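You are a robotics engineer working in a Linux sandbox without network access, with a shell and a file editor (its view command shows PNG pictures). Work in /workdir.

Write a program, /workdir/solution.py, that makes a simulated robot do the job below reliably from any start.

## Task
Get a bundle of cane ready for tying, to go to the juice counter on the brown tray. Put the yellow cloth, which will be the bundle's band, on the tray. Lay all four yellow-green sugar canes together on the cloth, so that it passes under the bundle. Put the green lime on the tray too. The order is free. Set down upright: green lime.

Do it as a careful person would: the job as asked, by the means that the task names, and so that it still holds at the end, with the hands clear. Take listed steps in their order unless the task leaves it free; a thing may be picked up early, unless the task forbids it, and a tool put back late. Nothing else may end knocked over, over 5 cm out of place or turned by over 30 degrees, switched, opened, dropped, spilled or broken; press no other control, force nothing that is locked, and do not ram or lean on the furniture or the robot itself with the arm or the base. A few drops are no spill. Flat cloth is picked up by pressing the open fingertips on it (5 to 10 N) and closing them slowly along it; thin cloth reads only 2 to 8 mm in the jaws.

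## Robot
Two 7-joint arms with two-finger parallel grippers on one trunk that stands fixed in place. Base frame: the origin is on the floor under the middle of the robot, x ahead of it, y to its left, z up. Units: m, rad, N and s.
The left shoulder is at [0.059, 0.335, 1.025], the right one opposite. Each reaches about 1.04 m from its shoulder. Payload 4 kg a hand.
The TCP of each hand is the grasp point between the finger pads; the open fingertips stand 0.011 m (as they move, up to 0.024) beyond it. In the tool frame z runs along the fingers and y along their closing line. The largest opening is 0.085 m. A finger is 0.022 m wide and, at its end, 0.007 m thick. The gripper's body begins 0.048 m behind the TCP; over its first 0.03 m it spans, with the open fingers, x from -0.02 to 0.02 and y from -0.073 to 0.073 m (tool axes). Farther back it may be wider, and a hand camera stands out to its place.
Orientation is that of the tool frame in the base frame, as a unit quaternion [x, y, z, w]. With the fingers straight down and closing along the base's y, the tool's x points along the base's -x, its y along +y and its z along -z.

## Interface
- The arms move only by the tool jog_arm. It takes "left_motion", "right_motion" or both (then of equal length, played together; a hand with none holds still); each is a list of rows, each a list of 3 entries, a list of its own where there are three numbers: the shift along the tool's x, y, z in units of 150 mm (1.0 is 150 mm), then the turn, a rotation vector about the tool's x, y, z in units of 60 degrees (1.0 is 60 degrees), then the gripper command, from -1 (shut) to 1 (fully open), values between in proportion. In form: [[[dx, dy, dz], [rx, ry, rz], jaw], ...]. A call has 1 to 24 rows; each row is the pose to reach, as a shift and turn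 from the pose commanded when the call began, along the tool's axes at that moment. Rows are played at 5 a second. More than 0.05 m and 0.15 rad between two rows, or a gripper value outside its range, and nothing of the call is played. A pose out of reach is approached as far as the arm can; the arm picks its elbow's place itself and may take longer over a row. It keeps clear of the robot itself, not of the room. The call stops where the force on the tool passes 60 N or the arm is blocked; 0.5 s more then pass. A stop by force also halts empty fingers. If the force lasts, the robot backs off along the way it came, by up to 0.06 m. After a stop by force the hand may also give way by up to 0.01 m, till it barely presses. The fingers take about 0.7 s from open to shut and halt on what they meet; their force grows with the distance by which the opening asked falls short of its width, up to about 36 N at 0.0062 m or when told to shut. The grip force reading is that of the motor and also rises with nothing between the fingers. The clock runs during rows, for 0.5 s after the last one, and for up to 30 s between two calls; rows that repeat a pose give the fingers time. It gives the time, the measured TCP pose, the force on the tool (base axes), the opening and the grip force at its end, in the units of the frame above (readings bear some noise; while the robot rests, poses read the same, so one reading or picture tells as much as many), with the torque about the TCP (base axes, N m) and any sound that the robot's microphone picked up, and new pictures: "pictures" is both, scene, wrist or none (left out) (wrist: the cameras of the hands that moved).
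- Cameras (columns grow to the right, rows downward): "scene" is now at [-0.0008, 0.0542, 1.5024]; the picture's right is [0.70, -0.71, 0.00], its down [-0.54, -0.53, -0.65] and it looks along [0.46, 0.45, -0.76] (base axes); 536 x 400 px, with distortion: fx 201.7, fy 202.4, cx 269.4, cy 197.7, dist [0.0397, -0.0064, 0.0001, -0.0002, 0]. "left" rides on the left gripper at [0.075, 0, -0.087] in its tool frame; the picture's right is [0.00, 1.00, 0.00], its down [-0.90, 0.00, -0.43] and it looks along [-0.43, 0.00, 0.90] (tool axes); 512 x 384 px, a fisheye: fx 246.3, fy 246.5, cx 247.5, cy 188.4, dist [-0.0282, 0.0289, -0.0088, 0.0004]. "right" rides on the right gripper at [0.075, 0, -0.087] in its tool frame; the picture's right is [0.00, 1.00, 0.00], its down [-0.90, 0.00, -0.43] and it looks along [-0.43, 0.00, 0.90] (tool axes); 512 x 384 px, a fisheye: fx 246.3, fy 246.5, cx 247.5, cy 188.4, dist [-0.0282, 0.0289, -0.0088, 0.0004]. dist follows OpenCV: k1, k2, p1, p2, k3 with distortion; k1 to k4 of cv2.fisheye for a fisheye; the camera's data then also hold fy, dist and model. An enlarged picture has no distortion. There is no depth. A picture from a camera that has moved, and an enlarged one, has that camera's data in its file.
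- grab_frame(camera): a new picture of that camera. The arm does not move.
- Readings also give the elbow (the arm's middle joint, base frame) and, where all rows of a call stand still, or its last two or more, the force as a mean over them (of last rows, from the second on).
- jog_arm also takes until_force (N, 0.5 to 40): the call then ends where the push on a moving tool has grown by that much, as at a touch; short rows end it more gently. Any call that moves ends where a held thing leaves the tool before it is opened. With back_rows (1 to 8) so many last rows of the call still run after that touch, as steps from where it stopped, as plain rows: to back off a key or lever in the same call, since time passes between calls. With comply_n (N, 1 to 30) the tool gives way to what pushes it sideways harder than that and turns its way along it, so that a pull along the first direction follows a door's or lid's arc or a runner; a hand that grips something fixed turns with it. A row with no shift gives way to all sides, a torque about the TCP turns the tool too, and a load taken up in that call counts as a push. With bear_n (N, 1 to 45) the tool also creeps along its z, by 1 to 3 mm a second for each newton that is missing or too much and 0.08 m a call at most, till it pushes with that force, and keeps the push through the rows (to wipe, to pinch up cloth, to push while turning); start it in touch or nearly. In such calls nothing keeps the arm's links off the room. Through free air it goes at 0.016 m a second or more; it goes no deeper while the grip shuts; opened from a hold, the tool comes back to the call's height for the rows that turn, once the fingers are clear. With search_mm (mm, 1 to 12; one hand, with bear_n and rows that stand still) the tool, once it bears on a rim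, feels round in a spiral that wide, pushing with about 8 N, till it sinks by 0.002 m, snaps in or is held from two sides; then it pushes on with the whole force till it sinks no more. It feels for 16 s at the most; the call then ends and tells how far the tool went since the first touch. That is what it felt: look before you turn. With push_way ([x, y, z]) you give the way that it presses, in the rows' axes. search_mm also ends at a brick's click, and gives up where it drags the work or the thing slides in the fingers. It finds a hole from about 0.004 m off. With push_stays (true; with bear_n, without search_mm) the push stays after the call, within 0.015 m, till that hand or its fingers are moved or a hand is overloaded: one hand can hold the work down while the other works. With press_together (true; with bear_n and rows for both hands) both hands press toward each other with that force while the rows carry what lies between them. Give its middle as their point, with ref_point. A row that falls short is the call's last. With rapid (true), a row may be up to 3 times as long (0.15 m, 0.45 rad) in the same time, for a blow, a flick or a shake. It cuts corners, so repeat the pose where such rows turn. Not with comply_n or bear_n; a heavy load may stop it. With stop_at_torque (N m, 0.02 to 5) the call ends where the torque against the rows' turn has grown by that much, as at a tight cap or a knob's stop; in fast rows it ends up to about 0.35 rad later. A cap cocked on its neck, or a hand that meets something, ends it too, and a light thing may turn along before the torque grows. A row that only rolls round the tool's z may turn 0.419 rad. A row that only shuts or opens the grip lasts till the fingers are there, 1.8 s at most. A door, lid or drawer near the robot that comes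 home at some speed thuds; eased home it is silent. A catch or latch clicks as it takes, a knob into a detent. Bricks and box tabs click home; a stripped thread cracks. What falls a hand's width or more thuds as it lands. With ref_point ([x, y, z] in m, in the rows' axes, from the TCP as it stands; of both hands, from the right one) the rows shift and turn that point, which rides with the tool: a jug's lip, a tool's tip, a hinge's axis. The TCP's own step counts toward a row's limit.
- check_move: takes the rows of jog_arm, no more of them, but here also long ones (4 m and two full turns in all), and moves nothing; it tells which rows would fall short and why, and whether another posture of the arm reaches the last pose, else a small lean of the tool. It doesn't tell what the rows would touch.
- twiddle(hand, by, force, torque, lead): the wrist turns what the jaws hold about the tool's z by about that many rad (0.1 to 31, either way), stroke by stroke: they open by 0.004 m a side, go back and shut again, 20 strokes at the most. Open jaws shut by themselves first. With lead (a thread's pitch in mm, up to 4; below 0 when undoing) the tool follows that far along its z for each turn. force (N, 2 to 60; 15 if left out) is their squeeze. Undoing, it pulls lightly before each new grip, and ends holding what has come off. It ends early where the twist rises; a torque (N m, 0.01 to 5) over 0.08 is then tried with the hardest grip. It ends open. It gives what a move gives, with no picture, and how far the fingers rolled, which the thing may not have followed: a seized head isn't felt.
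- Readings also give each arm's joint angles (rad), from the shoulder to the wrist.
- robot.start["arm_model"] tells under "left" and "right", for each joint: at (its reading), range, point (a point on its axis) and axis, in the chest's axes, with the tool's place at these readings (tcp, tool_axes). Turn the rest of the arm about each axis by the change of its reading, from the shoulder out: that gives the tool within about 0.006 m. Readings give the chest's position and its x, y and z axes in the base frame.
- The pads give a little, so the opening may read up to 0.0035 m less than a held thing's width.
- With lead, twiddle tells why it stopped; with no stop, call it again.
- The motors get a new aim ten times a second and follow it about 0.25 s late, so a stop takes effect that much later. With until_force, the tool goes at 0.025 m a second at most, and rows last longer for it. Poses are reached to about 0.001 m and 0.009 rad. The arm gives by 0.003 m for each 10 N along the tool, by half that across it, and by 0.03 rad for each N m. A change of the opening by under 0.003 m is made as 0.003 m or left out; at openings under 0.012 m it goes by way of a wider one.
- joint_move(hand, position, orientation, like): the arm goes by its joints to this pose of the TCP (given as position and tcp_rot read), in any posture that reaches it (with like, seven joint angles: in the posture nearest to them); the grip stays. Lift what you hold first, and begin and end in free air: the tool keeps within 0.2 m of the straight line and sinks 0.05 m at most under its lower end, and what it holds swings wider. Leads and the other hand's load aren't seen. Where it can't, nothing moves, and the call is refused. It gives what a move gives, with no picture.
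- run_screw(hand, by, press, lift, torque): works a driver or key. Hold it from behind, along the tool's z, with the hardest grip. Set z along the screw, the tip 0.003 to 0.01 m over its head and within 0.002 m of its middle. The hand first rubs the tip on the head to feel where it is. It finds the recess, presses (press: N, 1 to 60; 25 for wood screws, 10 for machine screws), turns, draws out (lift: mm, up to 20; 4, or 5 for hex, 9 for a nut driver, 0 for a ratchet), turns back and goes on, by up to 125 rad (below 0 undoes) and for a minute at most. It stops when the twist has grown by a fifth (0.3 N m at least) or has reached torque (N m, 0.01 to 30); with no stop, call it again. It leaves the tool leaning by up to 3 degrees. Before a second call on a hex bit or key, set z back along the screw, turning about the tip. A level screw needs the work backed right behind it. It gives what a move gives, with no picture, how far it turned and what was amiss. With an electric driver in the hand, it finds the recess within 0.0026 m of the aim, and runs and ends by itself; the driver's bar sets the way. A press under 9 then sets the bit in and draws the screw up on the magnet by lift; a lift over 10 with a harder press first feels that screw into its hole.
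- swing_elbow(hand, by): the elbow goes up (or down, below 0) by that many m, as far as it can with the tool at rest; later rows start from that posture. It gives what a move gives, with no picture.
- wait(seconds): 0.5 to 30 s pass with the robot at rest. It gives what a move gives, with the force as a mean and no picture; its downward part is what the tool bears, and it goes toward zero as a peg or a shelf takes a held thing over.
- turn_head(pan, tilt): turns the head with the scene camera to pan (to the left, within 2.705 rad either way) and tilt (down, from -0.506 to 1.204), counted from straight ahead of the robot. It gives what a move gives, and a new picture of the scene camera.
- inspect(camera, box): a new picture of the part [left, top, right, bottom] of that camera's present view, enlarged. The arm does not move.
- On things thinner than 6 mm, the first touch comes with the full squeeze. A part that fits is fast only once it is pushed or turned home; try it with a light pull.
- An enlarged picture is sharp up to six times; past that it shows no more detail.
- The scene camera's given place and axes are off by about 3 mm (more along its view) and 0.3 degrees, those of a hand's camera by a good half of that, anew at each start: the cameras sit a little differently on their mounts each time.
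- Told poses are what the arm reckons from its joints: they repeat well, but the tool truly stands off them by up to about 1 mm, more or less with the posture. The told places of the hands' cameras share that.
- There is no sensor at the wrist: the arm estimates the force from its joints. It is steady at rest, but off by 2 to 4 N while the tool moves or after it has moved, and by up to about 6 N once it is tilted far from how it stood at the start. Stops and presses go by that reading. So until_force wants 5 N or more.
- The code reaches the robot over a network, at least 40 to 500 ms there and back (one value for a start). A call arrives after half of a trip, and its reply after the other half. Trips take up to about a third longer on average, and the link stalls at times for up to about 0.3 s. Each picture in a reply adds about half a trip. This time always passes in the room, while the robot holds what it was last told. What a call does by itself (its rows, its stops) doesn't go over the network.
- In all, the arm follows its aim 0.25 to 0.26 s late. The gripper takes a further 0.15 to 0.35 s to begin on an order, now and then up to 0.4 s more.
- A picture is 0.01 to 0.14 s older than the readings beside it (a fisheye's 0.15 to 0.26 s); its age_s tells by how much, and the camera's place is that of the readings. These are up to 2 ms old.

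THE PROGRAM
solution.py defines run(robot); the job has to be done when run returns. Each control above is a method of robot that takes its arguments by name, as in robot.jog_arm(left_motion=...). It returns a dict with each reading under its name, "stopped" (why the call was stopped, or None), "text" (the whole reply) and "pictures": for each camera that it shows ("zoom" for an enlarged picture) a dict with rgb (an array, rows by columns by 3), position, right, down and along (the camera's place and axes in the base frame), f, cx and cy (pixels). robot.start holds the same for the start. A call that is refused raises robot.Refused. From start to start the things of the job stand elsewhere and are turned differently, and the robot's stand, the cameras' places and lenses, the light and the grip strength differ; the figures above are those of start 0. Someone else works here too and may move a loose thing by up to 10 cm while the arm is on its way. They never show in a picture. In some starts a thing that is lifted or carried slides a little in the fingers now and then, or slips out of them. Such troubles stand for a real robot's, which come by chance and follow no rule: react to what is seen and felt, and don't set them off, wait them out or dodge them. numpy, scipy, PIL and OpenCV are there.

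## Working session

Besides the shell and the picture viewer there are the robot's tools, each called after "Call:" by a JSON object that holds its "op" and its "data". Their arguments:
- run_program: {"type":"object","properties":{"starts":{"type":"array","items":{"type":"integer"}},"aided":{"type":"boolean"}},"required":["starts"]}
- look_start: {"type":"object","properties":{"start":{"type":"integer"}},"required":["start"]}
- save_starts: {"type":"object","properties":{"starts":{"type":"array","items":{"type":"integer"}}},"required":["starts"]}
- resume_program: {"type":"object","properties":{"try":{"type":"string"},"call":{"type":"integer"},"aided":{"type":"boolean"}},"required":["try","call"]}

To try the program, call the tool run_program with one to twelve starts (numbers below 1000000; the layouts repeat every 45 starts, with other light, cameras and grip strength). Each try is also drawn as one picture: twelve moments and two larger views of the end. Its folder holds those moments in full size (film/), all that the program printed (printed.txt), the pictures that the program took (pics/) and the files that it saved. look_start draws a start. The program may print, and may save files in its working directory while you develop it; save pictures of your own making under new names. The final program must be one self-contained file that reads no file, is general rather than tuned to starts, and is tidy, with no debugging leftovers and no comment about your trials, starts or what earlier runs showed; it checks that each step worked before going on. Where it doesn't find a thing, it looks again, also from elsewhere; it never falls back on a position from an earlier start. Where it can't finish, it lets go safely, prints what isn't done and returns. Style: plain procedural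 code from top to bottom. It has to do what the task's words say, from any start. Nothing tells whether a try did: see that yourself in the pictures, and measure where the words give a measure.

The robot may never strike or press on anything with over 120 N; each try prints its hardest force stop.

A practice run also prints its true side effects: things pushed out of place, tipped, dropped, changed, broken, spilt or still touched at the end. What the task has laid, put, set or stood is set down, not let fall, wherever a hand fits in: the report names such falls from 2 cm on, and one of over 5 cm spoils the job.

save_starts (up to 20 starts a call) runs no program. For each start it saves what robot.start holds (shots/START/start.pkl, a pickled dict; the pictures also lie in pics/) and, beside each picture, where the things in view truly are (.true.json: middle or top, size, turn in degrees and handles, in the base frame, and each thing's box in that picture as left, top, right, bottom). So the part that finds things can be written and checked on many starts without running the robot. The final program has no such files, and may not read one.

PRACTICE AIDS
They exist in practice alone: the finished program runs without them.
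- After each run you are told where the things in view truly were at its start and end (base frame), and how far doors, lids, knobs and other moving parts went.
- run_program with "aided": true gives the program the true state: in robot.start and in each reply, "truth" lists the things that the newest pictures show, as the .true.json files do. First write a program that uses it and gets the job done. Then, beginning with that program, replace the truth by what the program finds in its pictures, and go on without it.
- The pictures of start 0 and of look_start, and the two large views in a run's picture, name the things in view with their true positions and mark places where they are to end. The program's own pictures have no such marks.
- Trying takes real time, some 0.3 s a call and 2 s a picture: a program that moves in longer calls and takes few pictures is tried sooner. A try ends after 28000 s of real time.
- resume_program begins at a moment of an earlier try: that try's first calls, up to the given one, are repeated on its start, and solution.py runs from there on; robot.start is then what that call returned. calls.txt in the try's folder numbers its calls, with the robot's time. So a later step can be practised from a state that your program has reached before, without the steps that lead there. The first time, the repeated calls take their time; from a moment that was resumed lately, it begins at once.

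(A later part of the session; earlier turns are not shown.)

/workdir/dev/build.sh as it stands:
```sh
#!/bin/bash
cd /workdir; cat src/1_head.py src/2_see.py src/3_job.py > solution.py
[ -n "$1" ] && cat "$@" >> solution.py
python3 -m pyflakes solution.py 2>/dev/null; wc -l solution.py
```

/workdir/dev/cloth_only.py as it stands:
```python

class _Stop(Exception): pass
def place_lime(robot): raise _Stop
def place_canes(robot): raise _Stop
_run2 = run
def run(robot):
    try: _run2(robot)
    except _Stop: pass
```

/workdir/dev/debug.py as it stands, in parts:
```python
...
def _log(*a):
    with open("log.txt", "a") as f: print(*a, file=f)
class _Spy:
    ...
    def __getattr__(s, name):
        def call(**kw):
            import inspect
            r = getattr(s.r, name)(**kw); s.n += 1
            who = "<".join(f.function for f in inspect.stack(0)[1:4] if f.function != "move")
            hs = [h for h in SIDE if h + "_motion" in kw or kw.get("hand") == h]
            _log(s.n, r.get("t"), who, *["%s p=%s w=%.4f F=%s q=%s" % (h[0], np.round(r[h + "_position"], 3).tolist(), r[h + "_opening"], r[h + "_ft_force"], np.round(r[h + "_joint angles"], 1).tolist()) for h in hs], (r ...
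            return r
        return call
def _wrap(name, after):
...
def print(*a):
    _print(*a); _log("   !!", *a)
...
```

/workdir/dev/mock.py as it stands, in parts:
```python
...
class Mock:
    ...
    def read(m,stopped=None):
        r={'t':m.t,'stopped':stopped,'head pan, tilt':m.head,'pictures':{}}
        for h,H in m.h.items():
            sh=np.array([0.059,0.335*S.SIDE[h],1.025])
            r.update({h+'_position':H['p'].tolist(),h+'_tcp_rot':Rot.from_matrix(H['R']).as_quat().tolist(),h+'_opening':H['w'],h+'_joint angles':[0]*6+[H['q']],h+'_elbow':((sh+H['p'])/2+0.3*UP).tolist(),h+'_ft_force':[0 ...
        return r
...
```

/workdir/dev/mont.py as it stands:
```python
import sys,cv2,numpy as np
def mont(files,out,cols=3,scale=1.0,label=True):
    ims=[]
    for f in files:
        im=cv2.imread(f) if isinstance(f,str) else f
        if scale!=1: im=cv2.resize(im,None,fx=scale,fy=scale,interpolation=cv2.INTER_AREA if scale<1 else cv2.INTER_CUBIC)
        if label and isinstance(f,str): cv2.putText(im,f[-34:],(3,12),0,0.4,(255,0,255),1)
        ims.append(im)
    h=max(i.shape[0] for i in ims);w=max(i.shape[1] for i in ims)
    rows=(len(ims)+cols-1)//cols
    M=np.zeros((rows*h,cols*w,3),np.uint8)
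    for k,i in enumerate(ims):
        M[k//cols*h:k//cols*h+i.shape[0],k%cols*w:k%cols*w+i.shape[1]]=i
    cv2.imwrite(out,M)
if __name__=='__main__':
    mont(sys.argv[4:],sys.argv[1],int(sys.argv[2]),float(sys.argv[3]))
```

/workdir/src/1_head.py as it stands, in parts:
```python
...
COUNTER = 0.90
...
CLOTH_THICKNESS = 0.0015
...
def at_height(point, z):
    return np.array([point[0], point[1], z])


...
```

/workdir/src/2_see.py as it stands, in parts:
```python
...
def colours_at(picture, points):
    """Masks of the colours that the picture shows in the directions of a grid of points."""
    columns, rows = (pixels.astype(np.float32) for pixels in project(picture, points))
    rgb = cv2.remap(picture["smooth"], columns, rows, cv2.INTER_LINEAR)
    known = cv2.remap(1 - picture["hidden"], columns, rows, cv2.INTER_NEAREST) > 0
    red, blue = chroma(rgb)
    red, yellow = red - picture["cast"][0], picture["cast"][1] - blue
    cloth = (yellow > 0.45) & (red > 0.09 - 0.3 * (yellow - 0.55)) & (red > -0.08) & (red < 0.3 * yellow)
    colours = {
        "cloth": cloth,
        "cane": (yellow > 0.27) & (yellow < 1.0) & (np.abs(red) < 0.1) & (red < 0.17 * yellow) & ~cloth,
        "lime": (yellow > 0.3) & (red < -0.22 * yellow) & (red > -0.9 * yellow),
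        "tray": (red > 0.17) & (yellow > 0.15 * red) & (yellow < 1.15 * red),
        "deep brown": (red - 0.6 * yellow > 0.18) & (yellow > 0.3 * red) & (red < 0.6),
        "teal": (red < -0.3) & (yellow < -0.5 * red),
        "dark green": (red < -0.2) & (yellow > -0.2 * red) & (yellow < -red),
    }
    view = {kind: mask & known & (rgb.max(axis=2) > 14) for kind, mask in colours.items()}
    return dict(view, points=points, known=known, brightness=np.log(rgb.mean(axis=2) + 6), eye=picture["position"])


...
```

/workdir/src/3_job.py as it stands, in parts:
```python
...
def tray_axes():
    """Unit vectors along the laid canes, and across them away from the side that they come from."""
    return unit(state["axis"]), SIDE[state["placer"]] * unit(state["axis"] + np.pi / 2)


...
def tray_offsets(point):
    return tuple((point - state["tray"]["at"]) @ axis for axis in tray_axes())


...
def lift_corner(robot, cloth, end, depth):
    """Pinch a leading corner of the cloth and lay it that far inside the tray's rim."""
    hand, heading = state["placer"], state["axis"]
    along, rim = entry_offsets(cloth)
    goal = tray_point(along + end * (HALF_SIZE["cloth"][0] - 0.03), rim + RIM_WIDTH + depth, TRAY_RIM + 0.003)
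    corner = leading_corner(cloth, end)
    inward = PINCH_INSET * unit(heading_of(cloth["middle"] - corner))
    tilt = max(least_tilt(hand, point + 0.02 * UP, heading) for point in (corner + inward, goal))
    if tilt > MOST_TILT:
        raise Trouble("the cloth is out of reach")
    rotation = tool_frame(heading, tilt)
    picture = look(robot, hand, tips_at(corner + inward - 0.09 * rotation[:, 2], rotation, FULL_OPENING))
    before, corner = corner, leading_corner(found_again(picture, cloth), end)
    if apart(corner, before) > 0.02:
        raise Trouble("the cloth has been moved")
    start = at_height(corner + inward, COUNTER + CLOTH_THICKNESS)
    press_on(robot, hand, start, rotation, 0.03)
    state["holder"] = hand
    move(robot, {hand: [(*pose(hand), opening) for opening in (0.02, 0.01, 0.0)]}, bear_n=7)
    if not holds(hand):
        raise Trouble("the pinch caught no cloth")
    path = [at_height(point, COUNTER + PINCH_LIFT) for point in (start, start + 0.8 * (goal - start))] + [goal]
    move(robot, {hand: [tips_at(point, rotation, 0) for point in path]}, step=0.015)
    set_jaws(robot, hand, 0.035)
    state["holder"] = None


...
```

```bash
cd /workdir && python3 - <<'EOF'
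p='dev/debug.py'; s=open(p).read()
s=s.replace('''with open("log.txt", "a") as f: print(*a, file=f)''','''with open("log.txt", "a") as f: f.write(" ".join(map(str, a)) + "\\n")''')
s=s.replace('''            return r
        return call''','''            if r.get("pictures") and r.get("truth"):
                for t in r["truth"]:
                    if "cloth" in t["name"]: _log("   @", {k: v for k, v in t.items() if k not in ("name", "box", "size")})
            return r
        return call''')
open(p,'w').write(s)
EOF
cat shots/4/pics/000_scene.true.json | head -c 900; sh dev/build.sh dev/debug.py dev/cloth_only.py
```

```text
{"time_s": 0.0, "things": [{"name": "yellow wiping cloth", "centre": [0.647, -0.002, 0.901], "corners": [[0.751, -0.112, 0.901], [0.756, 0.106, 0.902], [0.536, 0.112, 0.901], [0.531, -0.106, 0.902]], "top_z": 0.902, "own_corners": [[0.536, 0.112, 0.901], [0.531, -0.106, 0.902], [0.751, -0.112, 0.901], [0.756, 0.106, 0.902]], "lies_open": 1.0, "box": [273, 186, 342, 238]}, {"name": "tray1", "top": [0.623, 0.347, 0.904], "size": [0.294, 0.394], "yaw": -90.0}, {"name": "sugar cane", "centre": [0.75, -0.16, 0.914], "size": [0.031, 0.031, 0.26], "yaw": -90.0, "tilt": 90, "foot_top_z": [0.894, 0.935], "box": [348, 169, 361, 220]}, {"name": "sugar cane", "centre": [0.75, -0.225, 0.914], "size": [0.031, 0.031, 0.26], "yaw": -90.0, "tilt": 90, "foot_top_z": [0.894, 0.935], "box": [364, 171, 381, 224]}, {"name": "sugar cane", "centre": [0.75, -0.29, 0.914], "size": [0.031, 0.031, 0.26], "yaw": -901288 solution.py
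```

Call:
{"op": "run_program", "data": {"starts": [4,3], "aided": true}}

```text
start 4: the program ran to its end; ended at 87 s after 34 calls; force stops 0; side effects: none; picture: runs/012_start4/film.png
truly, at the start (base frame, m): yellow wiping cloth middle [0.647, -0.002, 0.901], its own corners [[0.536, 0.112, 0.901], [0.531, -0.106, 0.902], [0.751, -0.112, 0.901], [0.756, 0.106, 0.902]], 100% lying open; tray1 top [0.623, 0.347, 0.904], turned -90.0 degrees; sugar cane middle [0.75, -0.16, 0.914], turned -90.0 degrees; sugar cane middle [0.75, -0.225, 0.914], turned -90.0 degrees; sugar cane middle [0.75, -0.29, 0.914], turned -90.0 degrees; sugar cane middle [0.75, -0.35, 0.914], turned -90.0 degrees; green lime middle [0.898, 0.088, 0.926], turned -49.0 degrees
truly, at the end (base frame, m): yellow wiping cloth middle [0.581, 0.351, 0.907], its own corners [[0.467, 0.448, 0.906], [0.475, 0.241, 0.906], [0.693, 0.253, 0.905], [0.676, 0.413, 0.905]], 93% lying open; tray1 top [0.623, 0.348, 0.904], turned -90.0 degrees; sugar cane middle [0.75, -0.16, 0.914], turned -90.0 degrees; sugar cane middle [0.75, -0.225, 0.914], turned -90.0 degrees; sugar cane middle [0.75, -0.29, 0.914], turned -90.0 degrees; sugar cane middle [0.75, -0.35, 0.914], turned -90.0 degrees; green lime middle [0.898, 0.088, 0.926], turned -49.0 degrees; serving tray middle [0.623, 0.348, 0.909], turned -90.0 degrees; kitchen scale tare button middle [0.869, 0.265, 0.919], slid to -0.0 (shut 0.0, open 0.002); vegetable bench top drawer middle [0.666, 0.35, 0.717], slid to 0.0 (shut 0.0, open 0.432); washed lettuce middle [0.595, 0.73, 0.93], turned -109.0 degrees; side plate middle [0.595, 0.73, 0.91], turned 27.0 degrees
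truly, parts that move: kitchen scale tare button slides from 0 (shut) to 2 (open) mm: -0 at the start, -0 to -0 on the way, -0 at the end; vegetable bench top drawer slides from 0 (shut) to 432 (open) mm: 0 at the start, 0 to 0 on the way, 0 at the end; salad spinner crank turns from 0 (shut) to 360 (open) degrees: 0 at the start, 0 to 0 on the way, 0 at the end

start 3: the program ran to its end; ended at 72 s after 26 calls; force stops 0; side effects: none; picture: runs/012_start3/film.png
truly, at the start (base frame, m): yellow wiping cloth middle [0.697, -0.002, 0.901], its own corners [[0.586, 0.112, 0.901], [0.581, -0.106, 0.902], [0.801, -0.112, 0.901], [0.806, 0.106, 0.902]], 100% lying open; tray1 top [0.71, 0.34, 0.904], turned 180.0 degrees; sugar cane middle [0.8, -0.16, 0.914], turned -90.0 degrees; sugar cane middle [0.8, -0.225, 0.914], turned -90.0 degrees; sugar cane middle [0.8, -0.29, 0.914], turned -90.0 degrees; sugar cane middle [0.8, -0.35, 0.914], turned -90.0 degrees; green lime middle [0.95, 0.126, 0.926], turned 107.0 degrees; serving tray middle [0.71, 0.34, 0.909], turned 180.0 degrees
truly, at the end (base frame, m): yellow wiping cloth middle [0.713, 0.286, 0.907], its own corners [[0.6, 0.339, 0.905], [0.606, 0.177, 0.906], [0.826, 0.189, 0.905], [0.807, 0.395, 0.906]], 92% lying open; tray1 top [0.71, 0.338, 0.904], turned 180.0 degrees; sugar cane middle [0.8, -0.16, 0.914], turned -90.0 degrees; sugar cane middle [0.8, -0.225, 0.914], turned -90.0 degrees; sugar cane middle [0.8, -0.29, 0.914], turned -90.0 degrees; sugar cane middle [0.8, -0.35, 0.914], turned -90.0 degrees; green lime middle [0.95, 0.126, 0.926], turned 107.0 degrees; serving tray middle [0.71, 0.338, 0.909], turned 180.0 degrees; kitchen scale tare button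 middle [0.919, 0.265, 0.919], slid to -0.0 (shut 0.0, open 0.002); vegetable bench top drawer middle [0.716, 0.35, 0.717], slid to 0.0 (shut 0.0, open 0.432); kitchen scale middle [1.005, 0.32, 0.909], turned -90.0 degrees; washed lettuce middle [0.645, 0.73, 0.93], turned -109.0 degrees; side plate middle [0.645, 0.73, 0.91], turned 27.0 degrees
truly, parts that move: kitchen scale tare button slides from 0 (shut) to 2 (open) mm: -0 at the start, -0 to -0 on the way, -0 at the end; vegetable bench top drawer slides from 0 (shut) to 432 (open) mm: 0 at the start, 0 to 0 on the way, 0 at the end; spray bottle trigger turns from 0 (shut) to 20 (open) degrees: -0 at the start, -0 to -0 on the way, -0 at the end; salad spinner crank turns from 0 (shut) to 360 (open) degrees: 0 at the start, 0 to 0 on the way, 0 at the end
```

```bash
cd /workdir; cut -c1-260 runs/012_start4/log.txt | sed -e "s/'corners': .*'own_corners'/own/" ; ls runs/012_start4/pics
```

```text
/workdir/runs/012_start4
1 5.5 search<run l p=[0.396, 0.589, 1.11] w=0.0851 F=[-0.8, -0.2, 0.8] q=[-0.1, 0.2, 0.8, 1.5, -0.2, 1.4, 0.7] r p=[0.469, -0.438, 1.11] w=0.0851 F=[-0.6, -0.1, -0.5] q=[0.0, 0.2, 0.4, 1.5, -0.1, 1.4, 0.6] 
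2 6.7 search<run l p=[0.396, 0.589, 1.11] w=0.0851 F=[-0.4, 0.5, 0.4] q=[-0.1, 0.2, 0.8, 1.5, -0.2, 1.4, 0.7] r p=[0.469, -0.438, 1.11] w=0.0851 F=[-0.6, -0.2, -0.4] q=[0.0, 0.2, 0.4, 1.5, -0.1, 1.4, 0.6] 
3 7.8 search<run<run 
   @ {'centre': [0.647, -0.002, 0.901], own: [[0.536, 0.112, 0.901], [0.531, -0.106, 0.902], [0.751, -0.112, 0.901], [0.756, 0.
   # find_fixtures (0.874 -0.202 0|0.00 0.00)
   # note_unknown T (0.629 0.345 0|1.00 0.00) C (0.658 -0.006 88|0.99 0.01) area 1.03 L (0.913 0.086 2|1.00 0.00) K (0.765 -0.231 0|1.00 0.00) (0.765 -0.165 0|1.00 0.00) (0.766 -0.296 0|1.00 0.00) (0.765 -0.357 -0|1.00 0.00) band None B (1.013 0.033 0|0.00 0.0
4 12.5 look_at_tray<g l p=[0.561, 0.344, 1.129] w=0.0851 F=[-1.0, -0.9, -0.6] q=[0.4, 0.1, 0.5, 1.6, -0.1, 1.0, 0.1] 
   @ {'centre': [0.647, -0.002, 0.901], own: [[0.536, 0.112, 0.901], [0.531, -0.106, 0.902], [0.751, -0.112, 0.901], [0.756, 0.
   # look_at_tray T (0.628 0.350 1|0.92 0.00) C (0.650 0.000 88|0.98 0.02) area 0.64 L (0.913 0.086 2|1.00 0.00) K (0.765 -0.231 0|1.00 0.00) (0.765 -0.165 0|1.00 0.00) (0.766 -0.296 0|1.00 0.00) (0.765 -0.357 -0|1.00 0.00) band None B (1.013 0.033 0|0.00 0.00
5 15.6 look<place_cloth l p=[0.592, 0.038, 1.094] w=0.0851 F=[-0.9, 0.0, 0.6] q=[0.9, 0.5, 0.4, 1.2, 0.1, 1.1, -0.6] 
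   @ {'centre': [0.647, -0.002, 0.901], own: [[0.536, 0.112, 0.901], [0.531, -0.106, 0.902], [0.751, -0.112, 0.901], [0.756, 0.
   # found_again (0.652 -0.001 88|0.95 0.02)
6 18.1 press_on<slide l p=[0.651, -0.0, 0.934] w=0.0851 F=[-1.5, -0.3, 0.7] q=[0.6, 0.9, 0.2, 0.9, -0.1, 1.2, 0.1] 
7 19.9 feel_to<press_on l p=[0.651, -0.001, 0.913] w=0.0851 F=[-0.4, 0.7, 2.0] q=[0.6, 0.9, 0.2, 0.9, -0.1, 1.2, 0.1] row 6 (left hand): TOUCH p
8 22.9 slide<place_cloth l p=[0.65, 0.059, 0.913] w=0.0857 F=[-1.1, -1.2, 5.9] q=[0.5, 0.8, 0.2, 1.1, -0.2, 1.1, 0.2] 
9 26.1 look_at_tray<g l p=[0.558, 0.349, 1.124] w=0.0851 F=[-1.5, -0.7, -0.3] q=[0.2, 0.1, 0.3, 1.6, -0.1, 1.0, 0.1] 
   @ {'centre': [0.646, 0.057, 0.901], own: [[0.531, 0.168, 0.901], [0.534, -0.05, 0.902], [0.754, -0.049, 0.901], [0.751, 0.169
   # look_at_tray T (0.627 0.349 1|0.92 0.00) C (0.649 0.059 90|0.98 0.02) area 0.9 L (0.913 0.086 2|1.00 0.00) K (0.765 -0.231 0|1.00 0.00) (0.765 -0.165 0|1.00 0.00) (0.766 -0.296 0|1.00 0.00) (0.765 -0.357 -0|1.00 0.00) band None B (1.013 0.033 0|0.00 0.00)
10 29.1 look<place_cloth l p=[0.591, 0.068, 1.093] w=0.0851 F=[-1.0, 0.7, -0.6] q=[0.7, 0.4, 0.3, 1.3, 0.1, 1.1, -0.6] 
   @ {'centre': [0.646, 0.057, 0.901], own: [[0.531, 0.168, 0.901], [0.534, -0.05, 0.902], [0.754, -0.049, 0.901], [0.751, 0.169
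   # found_again (0.650 0.059 -90|0.97 0.01)
11 31.2 look<lift_corner l p=[0.713, 0.139, 1.003] w=0.0851 F=[-1.2, -0.4, 0.1] q=[0.4, 0.9, 0.2, 0.7, -0.1, 1.5, -0.3] 
   @ {'centre': [0.646, 0.057, 0.901], own: [[0.531, 0.168, 0.901], [0.534, -0.05, 0.902], [0.754, -0.049, 0.901], [0.751, 0.169
   # found_again (0.647 0.057 -0|0.69 0.01)
12 33.0 press_on<lift_corner l p=[0.72, 0.137, 0.946] w=0.0304 F=[-0.4, 0.0, 0.7] q=[0.4, 0.9, 0.2, 0.8, -0.1, 1.3, -0.3] 
13 34.9 feel_to<press_on l p=[0.721, 0.136, 0.926] w=0.0304 F=[-0.8, -0.9, 1.2] q=[0.4, 0.9, 0.2, 0.8, -0.1, 1.3, -0.3] row 7 (left hand): TOUCH p
14 37.0 lift_corner<place_cloth l p=[0.722, 0.137, 0.926] w=0.0020 F=[-1.8, 1.0, 6.8] q=[0.4, 0.9, 0.2, 0.8, -0.1, 1.3, -0.3] 
15 40.5 lift_corner<place_cloth l p=[0.724, 0.224, 0.94] w=0.0020 F=[-0.8, -0.3, 0.3] q=[0.2, 0.9, 0.1, 0.9, -0.1, 1.3, -0.1] 
16 41.7 set_jaws<lift_corner<place_cloth l p=[0.724, 0.224, 0.94] w=0.0353 F=[-0.9, 1.3, 0.5] q=[0.2, 0.9, 0.1, 0.9, -0.1, 1.3, -0.1] 
17 44.5 look_at_tray<g l p=[0.559, 0.349, 1.128] w=0.0851 F=[-2.2, 0.3, -0.1] q=[0.1, 0.1, 0.2, 1.6, -0.1, 1.0, 0.1] 
   @ {'centre': [0.678, 0.13, 0.906], own: [[0.55, 0.195, 0.901], [0.609, -0.005, 0.902], [0.814, 0.077, 0.901], [0.751, 0.212, 0.
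   # look_at_tray T (0.627 0.349 0|0.89 0.00) C (0.678 0.140 20|0.78 0.22) area 0.78 L (0.913 0.086 2|1.00 0.00) K (0.765 -0.231 0|1.00 0.00) (0.765 -0.165 0|1.00 0.00) (0.766 -0.296 0|1.00 0.00) (0.765 -0.357 -0|1.00 0.00) band None B (1.013 0.033 0|0.00 0.00
18 47.3 look<place_cloth l p=[0.626, 0.118, 1.094] w=0.0851 F=[-1.7, 0.4, -0.9] q=[0.5, 0.4, 0.1, 1.3, 0.2, 1.1, -0.5] 
   @ {'centre': [0.678, 0.13, 0.906], own: [[0.55, 0.195, 0.901], [0.609, -0.005, 0.902], [0.814, 0.077, 0.901], [0.751, 0.212, 0.
   # found_again (0.690 0.112 18|0.84 0.16)
19 49.2 look<lift_corner l p=[0.576, 0.173, 1.003] w=0.0851 F=[0.0, 0.9, -0.3] q=[0.3, 0.5, 0.0, 1.4, 0.0, 1.1, -0.3] 
   @ {'centre': [0.678, 0.13, 0.906], own: [[0.55, 0.195, 0.901], [0.609, -0.005, 0.902], [0.814, 0.077, 0.901], [0.751, 0.212, 0.
   # found_again (0.693 0.108 18|0.66 0.11)
20 50.9 press_on<lift_corner l p=[0.587, 0.169, 0.946] w=0.0295 F=[0.0, 0.7, 0.5] q=[0.3, 0.6, 0.0, 1.4, 0.0, 1.0, -0.3] 
21 52.8 feel_to<press_on l p=[0.587, 0.169, 0.926] w=0.0295 F=[-0.9, -0.3, 1.5] q=[0.3, 0.6, 0.0, 1.5, 0.0, 0.9, -0.3] row 7 (left hand): TOUCH p
22 59.4 lift_corner<place_cloth l p=[0.589, 0.169, 0.926] w=0.0032 F=[-1.0, 0.8, 6.8] q=[0.3, 0.6, 0.0, 1.5, 0.0, 0.9, -0.3] 
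23 62.7 lift_corner<place_cloth l p=[0.594, 0.252, 0.942] w=0.0029 F=[-0.2, -0.1, 0.2] q=[0.2, 0.5, 0.0, 1.5, 0.0, 1.0, -0.2] 
24 64.1 set_jaws<lift_corner<place_cloth l p=[0.594, 0.252, 0.942] w=0.0347 F=[-0.2, 0.2, 0.1] q=[0.2, 0.5, 0.0, 1.5, 0.0, 1.0, -0.2] 
25 66.4 look_at_tray<g l p=[0.56, 0.349, 1.129] w=0.0848 F=[-0.1, 0.1, -0.5] q=[0.0, 0.1, 0.1, 1.5, -0.0, 1.0, 0.1] 
   @ {'centre': [0.656, 0.187, 0.911], own: [[0.552, 0.277, 0.905], [0.537, 0.122, 0.902], [0.746, 0.076, 0.901], [0.755, 0.227, 0
   # look_at_tray T (0.627 0.351 -0|0.80 0.00) C (0.658 0.157 83|0.73 0.27) area 0.74 L (0.913 0.086 2|1.00 0.00) K (0.765 -0.231 0|1.00 0.00) (0.765 -0.165 0|1.00 0.00) (0.766 -0.296 0|1.00 0.00) (0.765 -0.357 -0|1.00 0.00) band None B (1.013 0.033 0|0.00 0.0
26 68.8 look<place_cloth l p=[0.604, 0.179, 1.094] w=0.0848 F=[-1.4, 0.0, 0.1] q=[0.3, 0.3, -0.0, 1.4, 0.2, 1.0, -0.4] 
   @ {'centre': [0.656, 0.187, 0.911], own: [[0.552, 0.277, 0.905], [0.537, 0.122, 0.902], [0.746, 0.076, 0.901], [0.755, 0.227, 0
   # found_again (0.665 0.193 85|0.78 0.20)
27 70.9 press_on<slide l p=[0.659, 0.241, 0.951] w=0.0000 F=[-2.3, -0.1, 0.5] q=[0.1, 0.7, -0.0, 1.2, 0.0, 1.1, -0.2] 
28 72.8 feel_to<press_on l p=[0.659, 0.24, 0.93] w=0.0000 F=[-0.8, 1.4, 0.7] q=[0.1, 0.7, -0.0, 1.3, 0.0, 1.1, -0.2] row 6 (left hand): TOUCH p
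29 75.7 slide<place_cloth l p=[0.586, 0.436, 0.93] w=0.0000 F=[0.0, -2.3, 7.4] q=[-0.3, 0.5, -0.1, 1.5, -0.0, 0.9, 0.2] 
30 78.1 look_at_tray<g l p=[0.558, 0.351, 1.124] w=0.0848 F=[-1.4, 0.5, -0.5] q=[-0.1, 0.1, -0.1, 1.6, -0.0, 1.0, 0.0] 
   @ {'centre': [0.585, 0.378, 0.907], own: [[0.476, 0.474, 0.906], [0.489, 0.272, 0.906], [0.686, 0.274, 0.905], [0.682, 0.43, 0
   # look_at_tray T (0.628 0.350 -0|0.61 0.00) C (0.588 0.379 85|0.82 0.14) area 0.82 L (0.913 0.086 2|1.00 0.00) K (0.765 -0.231 0|1.00 0.00) (0.765 -0.165 0|1.00 0.00) (0.766 -0.296 0|1.00 0.00) (0.765 -0.357 -0|1.00 0.00) band [0.588 0.372 0.102] B (1.013 0
31 80.4 press_on<slide l p=[0.587, 0.379, 0.938] w=0.0848 F=[-1.3, -0.4, 0.1] q=[-0.1, 0.5, -0.1, 1.6, 0.0, 0.9, 0.0] 
32 82.3 feel_to<press_on l p=[0.587, 0.379, 0.917] w=0.0851 F=[-0.8, 0.7, 2.0] q=[-0.1, 0.5, -0.1, 1.6, 0.0, 0.9, 0.0] row 6 (left hand): TOUCH p
33 85.3 slide<place_cloth l p=[0.587, 0.35, 0.917] w=0.0857 F=[-0.3, 1.2, 5.0] q=[-0.0, 0.5, -0.0, 1.6, 0.0, 0.9, -0.1] 
34 87.4 look_at_tray<g l p=[0.559, 0.35, 1.126] w=0.0848 F=[0.0, -0.5, 0.4] q=[-0.1, 0.1, -0.1, 1.6, -0.0, 1.0, 0.1] 
   @ {'centre': [0.581, 0.351, 0.907], own: [[0.467, 0.448, 0.906], [0.475, 0.241, 0.906], [0.693, 0.253, 0.905], [0.676, 0.413, 
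   # look_at_tray T (0.628 0.350 -0|0.57 0.00) C (0.585 0.348 2|0.46 0.09) area 0.47 L (0.913 0.086 2|1.00 0.00) K (0.508 0.279 -89|0.51 0.20) (0.765 -0.231 0|1.00 0.00) (0.765 -0.165 0|1.00 0.00) (0.766 -0.296 0|1.00 0.00) (0.765 -0.357 -0|1.00 0.00) band [0.
   # plan_carry left h=-0.28 t=0.70 s=1.1 room=0.053 (0.771 0.425 0|0.00 0.00)
000_left.json
000_left.png
000_right.json
000_right.png
000_scene.json
000_scene.png
004_scene.json
004_scene.png
005_left.json
005_left.png
006_left.json
006_left.png
012_left.json
012_left.png
013_left.json
013_left.png
015_left.json
015_left.png
023_left.json
023_left.png
024_left.json
024_left.png
026_left.json
026_left.png
034_left.json
034_left.png
036_left.json
036_left.png
041_left.json
041_left.png
047_left.json
047_left.png
```

```bash
cd /workdir && sed -e "s/'corners': .*'own_corners'/own/" runs/012_start3/log.txt | grep -v "^[0-9]" | cut -c1-260 ; ls runs/012_start3/pics
```

```text
/workdir/runs/012_start3
   @ {'centre': [0.697, -0.002, 0.901], own: [[0.586, 0.112, 0.901], [0.581, -0.106, 0.902], [0.801, -0.112, 0.901], [0.806, 0.106, 0.902]], 'lies_open': 1.0}
   # find_fixtures (0.923 -0.193 0|0.00 0.00)
   # note_unknown T (0.712 0.347 90|1.00 0.00) C (0.699 0.005 88|0.99 0.01) area 1.02 L (0.955 0.135 1|1.00 0.00) K (0.803 -0.152 0|1.00 0.00) (0.803 -0.217 0|1.00 0.00) (0.803 -0.341 0|1.00 0.00) (0.804 -0.282 1|1.00 0.00) band None B (1.049 0.049 0|0.00 0.00
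   @ {'centre': [0.697, -0.002, 0.901], own: [[0.586, 0.112, 0.901], [0.581, -0.106, 0.902], [0.801, -0.112, 0.901], [0.806, 0.106, 0.902]], 'lies_open': 1.0}
   # look_at_tray T (0.711 0.341 90|0.91 0.00) C (0.697 0.000 88|0.98 0.02) area 0.67 L (0.955 0.135 1|1.00 0.00) K (0.803 -0.152 0|1.00 0.00) (0.803 -0.217 0|1.00 0.00) (0.803 -0.341 0|1.00 0.00) (0.804 -0.282 1|1.00 0.00) band None B (1.049 0.049 0|0.00 0.00
   @ {'centre': [0.697, -0.002, 0.901], own: [[0.586, 0.112, 0.901], [0.581, -0.106, 0.902], [0.801, -0.112, 0.901], [0.806, 0.106, 0.902]], 'lies_open': 1.0}
   # found_again (0.697 -0.002 88|0.95 0.02)
   @ {'centre': [0.697, -0.002, 0.901], own: [[0.586, 0.112, 0.901], [0.581, -0.106, 0.902], [0.801, -0.112, 0.901], [0.806, 0.106, 0.902]], 'lies_open': 1.0}
   # found_again (0.695 -0.004 -2|0.62 0.01)
   @ {'centre': [0.745, 0.081, 0.908], own: [[0.623, 0.137, 0.901], [0.671, -0.049, 0.902], [0.879, 0.025, 0.901], [0.809, 0.193, 0.905]], 'lies_open': 0.84}
   # look_at_tray T (0.710 0.340 90|0.87 0.00) C (0.759 0.041 23|0.81 0.19) area 0.75 L (0.955 0.135 1|1.00 0.00) K (0.803 -0.152 0|1.00 0.00) (0.803 -0.217 0|1.00 0.00) (0.803 -0.341 0|1.00 0.00) (0.804 -0.282 1|1.00 0.00) band None B (1.049 0.049 0|0.00 0.00
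   @ {'centre': [0.745, 0.081, 0.908], own: [[0.623, 0.137, 0.901], [0.671, -0.049, 0.902], [0.879, 0.025, 0.901], [0.809, 0.193, 0.905]], 'lies_open': 0.84}
   # found_again (0.745 0.090 17|0.82 0.17)
   @ {'centre': [0.745, 0.081, 0.908], own: [[0.623, 0.137, 0.901], [0.671, -0.049, 0.902], [0.879, 0.025, 0.901], [0.809, 0.193, 0.905]], 'lies_open': 0.84}
   # found_again (0.755 0.055 23|0.68 0.14)
   @ {'centre': [0.698, 0.14, 0.909], own: [[0.612, 0.239, 0.906], [0.586, 0.043, 0.902], [0.806, 0.044, 0.901], [0.793, 0.234, 0.906]], 'lies_open': 0.83}
   # look_at_tray T (0.712 0.340 90|0.77 0.01) C (0.694 0.149 5|0.73 0.21) area 0.74 L (0.955 0.135 1|1.00 0.00) K (0.803 -0.152 0|1.00 0.00) (0.803 -0.217 0|1.00 0.00) (0.803 -0.341 0|1.00 0.00) (0.804 -0.282 1|1.00 0.00) band None B (1.049 0.049 0|0.00 0.00)
   @ {'centre': [0.698, 0.14, 0.909], own: [[0.612, 0.239, 0.906], [0.586, 0.043, 0.902], [0.806, 0.044, 0.901], [0.793, 0.234, 0.906]], 'lies_open': 0.83}
   # found_again (0.698 0.153 -1|0.79 0.17)
   @ {'centre': [0.713, 0.286, 0.907], own: [[0.6, 0.339, 0.905], [0.606, 0.177, 0.906], [0.826, 0.189, 0.905], [0.807, 0.395, 0.906]], 'lies_open': 0.92}
   # look_at_tray T (0.710 0.338 89|0.59 0.00) C (0.713 0.286 0|0.87 0.11) area 0.88 L (0.955 0.135 1|1.00 0.00) K (0.803 -0.152 0|1.00 0.00) (0.803 -0.217 0|1.00 0.00) (0.803 -0.341 0|1.00 0.00) (0.804 -0.282 1|1.00 0.00) band [0.709 0.279 0.101] B (1.049 0.0
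   # plan_carry left h=-0.22 t=0.80 s=1.0 room=0.057 (0.751 0.462 0|0.00 0.00)
000_left.json
000_left.png
000_right.json
000_right.png
000_scene.json
000_scene.png
004_scene.json
004_scene.png
005_left.json
005_left.png
006_left.json
006_left.png
008_left.json
008_left.png
016_left.json
016_left.png
018_left.json
018_left.png
019_left.json
019_left.png
028_left.json
028_left.png
030_left.json
030_left.png
035_left.json
035_left.png
```

```bash
cd /workdir && P=runs/012_start4/pics; Q=runs/012_start3/pics; python3 dev/mont.py /tmp/m.png 3 1.0 $P/023_left.png $P/024_left.png $P/034_left.png $P/036_left.png $P/041_left.png $P/047_left.png $Q/016_left.png $Q/028_left.png $Q/035_left.png
```

```text
(no output)
```

View /tmp/m.png

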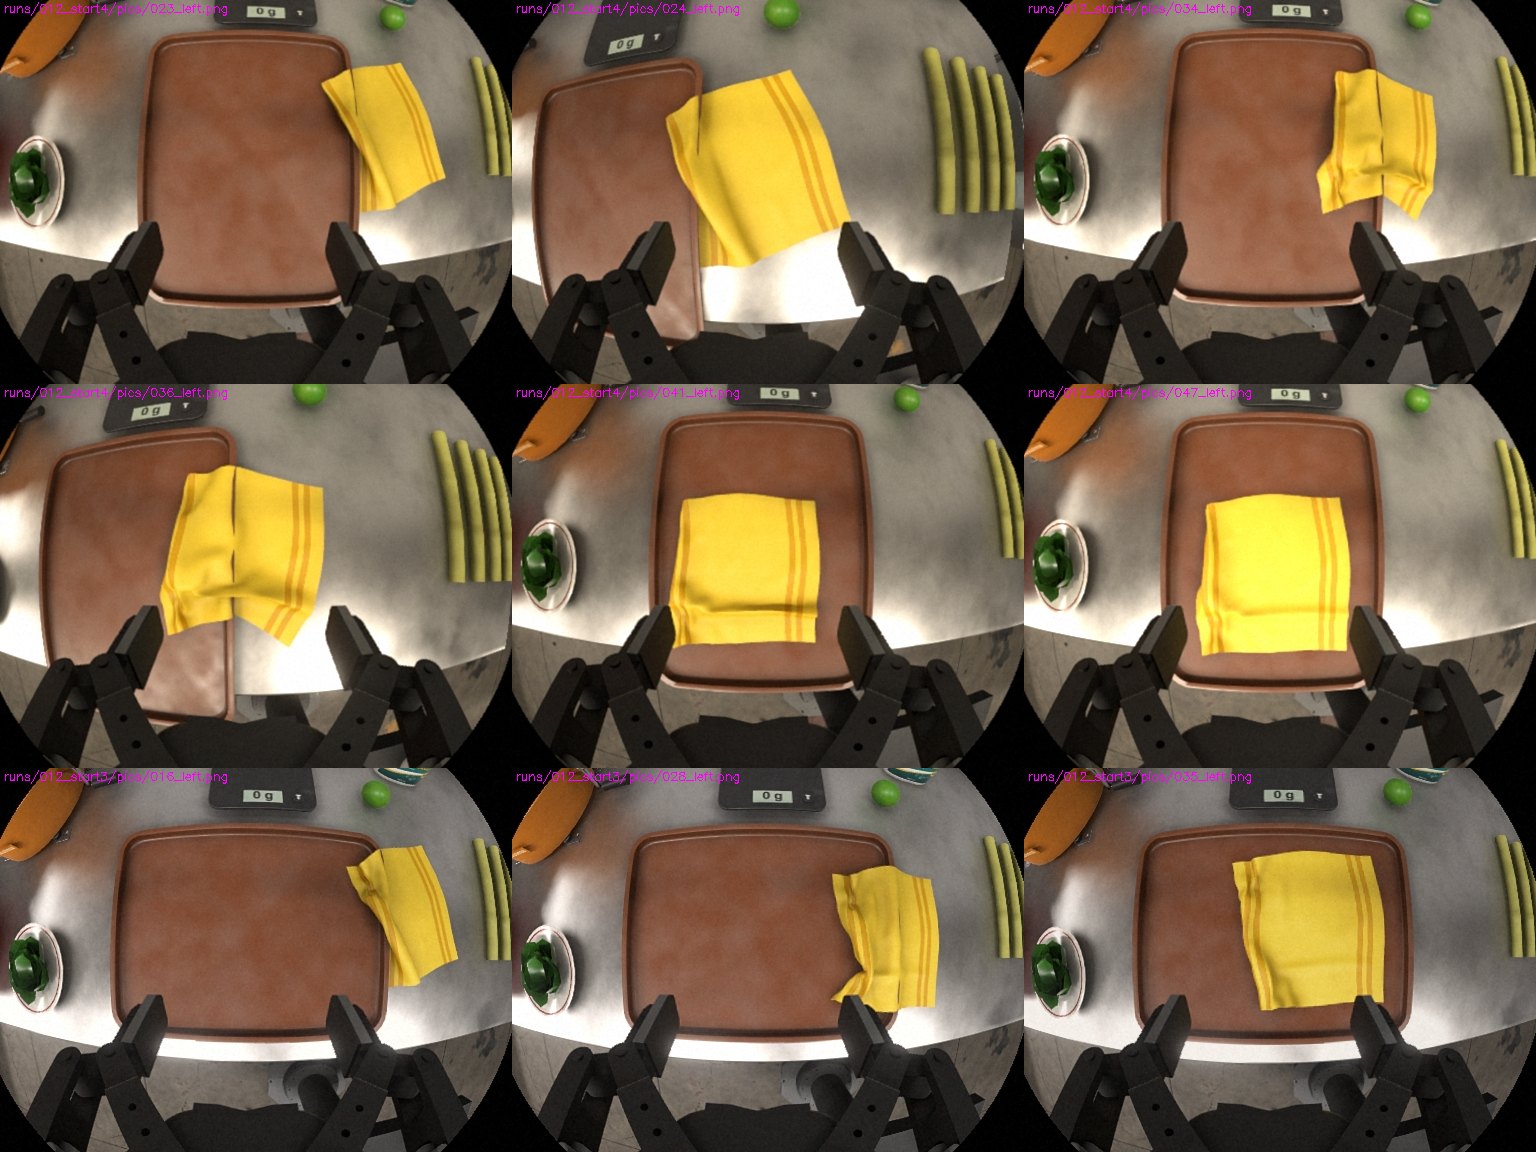

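```bash
cd /workdir && python3 - <<'EOF'
from PIL import Image; import numpy as np
for n in ('005','041','047'):
    a=np.array(Image.open(f'runs/012_start4/pics/{n}_left.png').convert('RGB')).astype(int)
    print(n,[a[r,c].tolist() for r,c in ((130,230),(150,250),(180,240),(200,270),(225,240),(245,240),(255,260),(60,250),(120,400),(100,70))], 'cane', [a[r,c].tolist() for r,c in ((100,485),(140,492))])
EOF
cat dev/pv.py
```

```text
005 [[139, 85, 55], [147, 91, 64], [146, 97, 70], [148, 96, 68], [152, 97, 70], [153, 100, 73], [158, 106, 81], [133, 77, 48], [236, 191, 55], [161, 130, 105]] cane [[184, 171, 81], [191, 178, 86]]
041 [[255, 216, 61], [255, 223, 70], [255, 226, 74], [255, 230, 83], [159, 117, 14], [254, 229, 86], [255, 232, 98], [129, 74, 47], [143, 136, 118], [156, 126, 103]] cane [[130, 119, 59], [148, 138, 71]]
047 [[252, 242, 69], [255, 254, 79], [253, 252, 84], [254, 255, 87], [255, 224, 60], [254, 254, 94], [255, 255, 103], [149, 86, 56], [163, 153, 136], [178, 147, 120]] cane [[172, 158, 81], [186, 173, 89]]
import json,cv2,numpy as np
def load(f):
    j=json.load(open(f[:-4]+'.json')); p={k:(np.array(v) if isinstance(v,list) else v) for k,v in j.items()}
    p['rgb']=cv2.imread(f)[:,:,::-1].copy(); return p
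def project(pic,P):
    d=np.asarray(P,float)-pic['position']
    x,y,z=d@pic['right'],d@pic['down'],d@pic['along']
    k=pic.get('dist'); f=pic['f']; fy=pic.get('fy',f)
    if pic.get('model')=='fisheye':
        r=np.hypot(x,y)+1e-12; t=np.arctan2(r,z); t2=t*t
        s=t*(1+t2*(k[0]+t2*(k[1]+t2*(k[2]+t2*k[3]))))/r; a,b=x*s,y*s; ok=t<1.2
    else:
        zz=np.maximum(z,1e-6); a,b=x/zz,y/zz; r2=a*a+b*b; ok=(z>0)&(r2<3.2)
        if k is not None and len(k):
            s=1+r2*(k[0]+r2*(k[1]+r2*k[4])); a,b=a*s,b*s
    return np.where(ok,f*a+pic['cx'],-1e4),np.where(ok,fy*b+pic['cy'],-1e4)
```

```bash
cd /workdir && python3 - <<'EOF'
p='src/2_see.py'; s=open(p).read()
s=s.replace('''    cloth = (yellow > 0.45) & (red > 0.09 - 0.3 * (yellow - 0.55)) & (red > -0.08) & (red < 0.3 * yellow)
''','''    warm = (red > np.maximum(0.255 - 0.3 * yellow, -0.08)) | (rgb[..., 0] > 244)  # overexposure clips the red
    cloth = (yellow > 0.45) & warm & (red < 0.3 * yellow)
''')
open(p,'w').write(s)
p='src/3_job.py'; s=open(p).read()
s=s.replace('''    start = at_height(corner + inward, COUNTER + CLOTH_THICKNESS)
''','''    start = at_height(corner + inward, COUNTER + CLOTH_THICKNESS)
    start -= max(0, tray_offsets(start)[1] - rim + 0.032) * tray_axes()[1]
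''')
open(p,'w').write(s)
EOF
grep -n "calls\|^2[0-9] " runs/012_start4/calls.txt | cut -c1-400 | sed -n 1,6p; sh dev/build.sh dev/debug.py
```

```text
20:20 50.9 s jog_arm
21:21 52.8 s jog_arm
22:22 59.4 s jog_arm
23:23 62.7 s jog_arm
24:24 64.1 s jog_arm
25:25 66.4 s jog_arm
1282 solution.py
```

Call:
{"op": "run_program", "data": {"starts": [0,2,20,22], "aided": true}}

```text
start 0: the program ran to its end; ended at 304 s after 112 calls; force stops 0; side effects: none; picture: runs/013_start0/film.png
truly, at the start (base frame, m): yellow wiping cloth middle [0.459, 0.456, 0.901], its own corners [[0.3, 0.459, 0.901], [0.45, 0.301, 0.902], [0.61, 0.452, 0.901], [0.46, 0.61, 0.902]], 100% lying open; tray1 top [0.226, 0.707, 0.904], turned -135.0 degrees; sugar cane middle [0.643, 0.417, 0.914], turned -45.0 degrees; sugar cane middle [0.689, 0.371, 0.914], turned -45.0 degrees; sugar cane middle [0.735, 0.325, 0.914], turned -45.0 degrees; sugar cane middle [0.778, 0.283, 0.914], turned -45.0 degrees; green lime middle [0.82, 0.568, 0.926], turned 142.0 degrees; serving tray middle [0.226, 0.707, 0.909], turned -135.0 degrees; kitchen scale tare button middle [0.427, 0.802, 0.919], slid to -0.0 (shut 0.0, open 0.002); spray bottle middle [0.668, 0.739, 1.035], turned -45.0 degrees
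truly, at the end (base frame, m): yellow wiping cloth middle [0.274, 0.669, 0.906], its own corners [[0.161, 0.64, 0.906], [0.237, 0.53, 0.906], [0.413, 0.663, 0.905], [0.285, 0.813, 0.905]], 84% lying open; tray1 top [0.229, 0.705, 0.904], turned -135.0 degrees; sugar cane middle [0.243, 0.688, 0.919], turned -45.0 degrees; sugar cane middle [0.265, 0.67, 0.919], turned -45.0 degrees; sugar cane middle [0.286, 0.648, 0.92], turned -45.0 degrees; sugar cane middle [0.306, 0.628, 0.919], turned -45.0 degrees; green lime middle [0.169, 0.825, 0.93], turned -141.0 degrees; serving tray middle [0.229, 0.705, 0.909], turned -135.0 degrees; kitchen scale tare button middle [0.427, 0.802, 0.919], slid to -0.0 (shut 0.0, open 0.002); kitchen scale middle [0.449, 0.902, 0.909], turned -45.0 degrees; vegetable bench top drawer middle [0.223, 0.718, 0.717], slid to 0.0 (shut 0.0, open 0.432); washed lettuce middle [-0.095, 0.937, 0.93], turned -64.0 degrees; side plate middle [-0.095, 0.937, 0.91], turned 72.0 degrees; salad spinner crank middle [0.231, 1.105, 0.938], turned to 0.0 degrees (shut 0.0, open 360.0)
truly, parts that move: kitchen scale tare button slides from 0 (shut) to 2 (open) mm: -0 at the start, -0 to -0 on the way, -0 at the end; vegetable bench top drawer slides from 0 (shut) to 432 (open) mm: 0 at the start, 0 to 0 on the way, 0 at the end; salad spinner crank turns from 0 (shut) to 360 (open) degrees: 0 at the start, 0 to 0 on the way, 0 at the end; spray bottle trigger turns from 0 (shut) to 20 (open) degrees: -0 at the start, -0 to -0 on the way, -0 at the end; sanitiser dispenser button slides from 0 (shut) to 4 (open) mm: -0 at the start, -0 to -0 on the way, -0 at the end; salad spinner basket turns from 0 (shut) to 360 (open) degrees: 0 at the start, 0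 to 0 on the way, 0 at the end; salad spinner lid turns from 0 (shut) to 85 (open) degrees: -0 at the start, -0 to -0 on the way, -0 at the end
the left hand fell short; looking again
done

start 2: the program ran to its end; ended at 302 s after 106 calls; force stops 0; side effects: none; picture: runs/013_start2/film.png
truly, at the start (base frame, m): yellow wiping cloth middle [0.598, -0.176, 0.901], its own corners [[0.6, -0.017, 0.901], [0.442, -0.167, 0.902], [0.593, -0.327, 0.901], [0.751, -0.177, 0.902]], 100% lying open; tray1 top [0.873, 0.134, 0.904], turned 47.0 degrees; sugar cane middle [0.559, -0.361, 0.914], turned -135.0 degrees; sugar cane middle [0.513, -0.407, 0.914], turned -135.0 degrees; sugar cane middle [0.467, -0.453, 0.914], turned -135.0 degrees; sugar cane middle [0.424, -0.495, 0.914], turned -135.0 degrees; green lime middle [0.805, -0.544, 0.926], turned 12.0 degrees; sanitiser dispenser button middle [0.713, -0.572, 1.345], slid to -0.0 (shut 0.0, open 0.004)
truly, at the end (base frame, m): yellow wiping cloth middle [0.9, 0.102, 0.906], its own corners [[0.876, 0.241, 0.905], [0.757, 0.12, 0.906], [0.914, -0.035, 0.905], [1.039, 0.104, 0.913]], 83% lying open; tray1 top [0.87, 0.129, 0.904], turned 46.0 degrees; sugar cane middle [0.93, 0.134, 0.919], turned -131.0 degrees; sugar cane middle [0.912, 0.111, 0.919], turned -131.0 degrees; sugar cane middle [0.893, 0.09, 0.919], turned -131.0 degrees; sugar cane middle [0.873, 0.069, 0.919], turned -131.0 degrees; green lime middle [0.824, 0.28, 0.93], turned 101.0 degrees; sanitiser dispenser button middle [0.713, -0.572, 1.345], slid to -0.0 (shut 0.0, open 0.004)
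truly, parts that move: sanitiser dispenser button slides from 0 (shut) to 4 (open) mm: -0 at the start, -0 to -0 on the way, -0 at the end; kitchen scale tare button slides from 0 (shut) to 2 (open) mm: -0 at the start, -0 to -0 on the way, -0 at the end; vegetable bench top drawer slides from 0 (shut) to 432 (open) mm: 0 at the start, 0 to 0 on the way, 0 at the end; spray bottle trigger turns from 0 (shut) to 20 (open) degrees: -0 at the start, -0 to -0 on the way, -0 at the end; salad spinner crank turns from 0 (shut) to 360 (open) degrees: 0 at the start, 0 to 0 on the way, 0 at the end; salad spinner basket turns from 0 (shut) to 360 (open) degrees: 0 at the start, 0 to 0 on the way, 0 at the end
the right arm keeps its posture: it found no way there; nothing moved
done

start 20: the program ran to its end; ended at 349 s after 128 calls; force stops 0; side effects: none; picture: runs/013_start20/film.png
truly, at the start (base frame, m): yellow wiping cloth middle [0.647, 0.048, 0.901], its own corners [[0.536, 0.162, 0.901], [0.531, -0.056, 0.902], [0.751, -0.062, 0.901], [0.756, 0.156, 0.902]], 100% lying open; tray1 top [0.634, 0.407, 0.904], turned -4.0 degrees; sugar cane middle [0.75, -0.11, 0.914], turned -90.0 degrees; sugar cane middle [0.75, -0.175, 0.914], turned -90.0 degrees; sugar cane middle [0.75, -0.24, 0.914], turned -90.0 degrees; sugar cane middle [0.75, -0.3, 0.914], turned -90.0 degrees; green lime middle [0.974, -0.028, 0.926], turned -66.0 degrees; serving tray middle [0.634, 0.407, 0.909], turned -4.0 degrees
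truly, at the end (base frame, m): yellow wiping cloth middle [0.63, 0.371, 0.906], its own corners [[0.527, 0.403, 0.905], [0.513, 0.299, 0.906], [0.732, 0.279, 0.905], [0.736, 0.414, 0.905]], 74% lying open; tray1 top [0.634, 0.407, 0.904], turned -4.0 degrees; sugar cane middle [0.631, 0.407, 0.92], turned -95.0 degrees; sugar cane middle [0.631, 0.379, 0.92], turned -95.0 degrees; sugar cane middle [0.63, 0.349, 0.919], turned -95.0 degrees; sugar cane middle [0.628, 0.321, 0.92], turned -95.0 degrees; green lime middle [0.685, 0.531, 0.93], turned -13.0 degrees; washed lettuce middle [0.595, 0.78, 0.93], turned -109.0 degrees; side plate middle [0.595, 0.78, 0.91], turned 27.0 degrees; serving tray middle [0.634, 0.407, 0.909], turned -4.0 degrees
truly, parts that move: kitchen scale tare button slides from 0 (shut) to 2 (open) mm: -0 at the start, -0 to -0 on the way, -0 at the end; vegetable bench top drawer slides from 0 (shut) to 432 (open) mm: 0 at the start, 0 to 0 on the way, 0 at the end; salad spinner crank turns from 0 (shut) to 360 (open) degrees: 0 at the start, 0 to 0 on the way, 0 at the end; spray bottle trigger turns from 0 (shut) to 20 (open) degrees: -0 at the start, -0 to -0 on the way, -0 at the end; sanitiser dispenser button slides from 0 (shut) to 4 (open) mm: -0 at the start, -0 to -0 on the way, -0 at the end; salad spinner basket turns from 0 (shut) to 360 (open) degrees: 0 at the start, 0 to 0 on the way, 0 at the end; salad spinner lid turns from 0 (shut) to 85 (open) degrees: -0 at the start, -0 to -0 on the way, -0 at the end
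done

start 22: the program ran to its end; ended at 425 s after 133 calls; force stops 0; side effects: none; picture: runs/013_start22/film.png
truly, at the start (base frame, m): yellow wiping cloth middle [0.647, -0.002, 0.901], its own corners [[0.536, 0.112, 0.901], [0.531, -0.106, 0.902], [0.751, -0.112, 0.901], [0.756, 0.106, 0.902]], 100% lying open; tray1 top [0.643, 0.363, 0.904], turned 3.0 degrees; sugar cane middle [0.75, -0.16, 0.914], turned -90.0 degrees; sugar cane middle [0.75, -0.225, 0.914], turned -90.0 degrees; sugar cane middle [0.75, -0.29, 0.914], turned -90.0 degrees; sugar cane middle [0.75, -0.35, 0.914], turned -90.0 degrees; green lime middle [0.988, -0.168, 0.926], turned 106.0 degrees; serving tray middle [0.643, 0.363, 0.909], turned 3.0 degrees
truly, at the end (base frame, m): yellow wiping cloth middle [0.651, 0.312, 0.906], its own corners [[0.567, 0.407, 0.906], [0.537, 0.225, 0.906], [0.756, 0.217, 0.905], [0.733, 0.414, 0.905]], 81% lying open; tray1 top [0.644, 0.36, 0.904], turned 2.0 degrees; sugar cane middle [0.647, 0.348, 0.92], turned -87.0 degrees; sugar cane middle [0.649, 0.319, 0.919], turned -87.0 degrees; sugar cane middle [0.651, 0.289, 0.919], turned -87.0 degrees; sugar cane middle [0.653, 0.26, 0.919], turned -87.0 degrees; green lime middle [0.68, 0.489, 0.93], turned -176.0 degrees; washed lettuce middle [0.595, 0.73, 0.93], turned -109.0 degrees; side plate middle [0.595, 0.73, 0.91], turned 27.0 degrees; serving tray middle [0.644, 0.36, 0.909], turned 2.0 degrees
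truly, parts that move: kitchen scale tare button slides from 0 (shut) to 2 (open) mm: -0 at the start, -0 to -0 on the way, -0 at the end; vegetable bench top drawer slides from 0 (shut) to 432 (open) mm: 0 at the start, 0 to 0 on the way, 0 at the end; salad spinner crank turns from 0 (shut) to 360 (open) degrees: 0 at the start, 0 to 0 on the way, 0 at the end; sanitiser dispenser button slides from 0 (shut) to 4 (open) mm: -0 at the start, -0 to -0 on the way, -0 at the end; salad spinner basket turns from 0 (shut) to 360 (open) degrees: 0 at the start, 0 to 0 on the way, 0 at the end; salad spinner lid turns from 0 (shut) to 85 (open) degrees: -0 at the start, -0 to -0 on the way, -0 at the end
done
```

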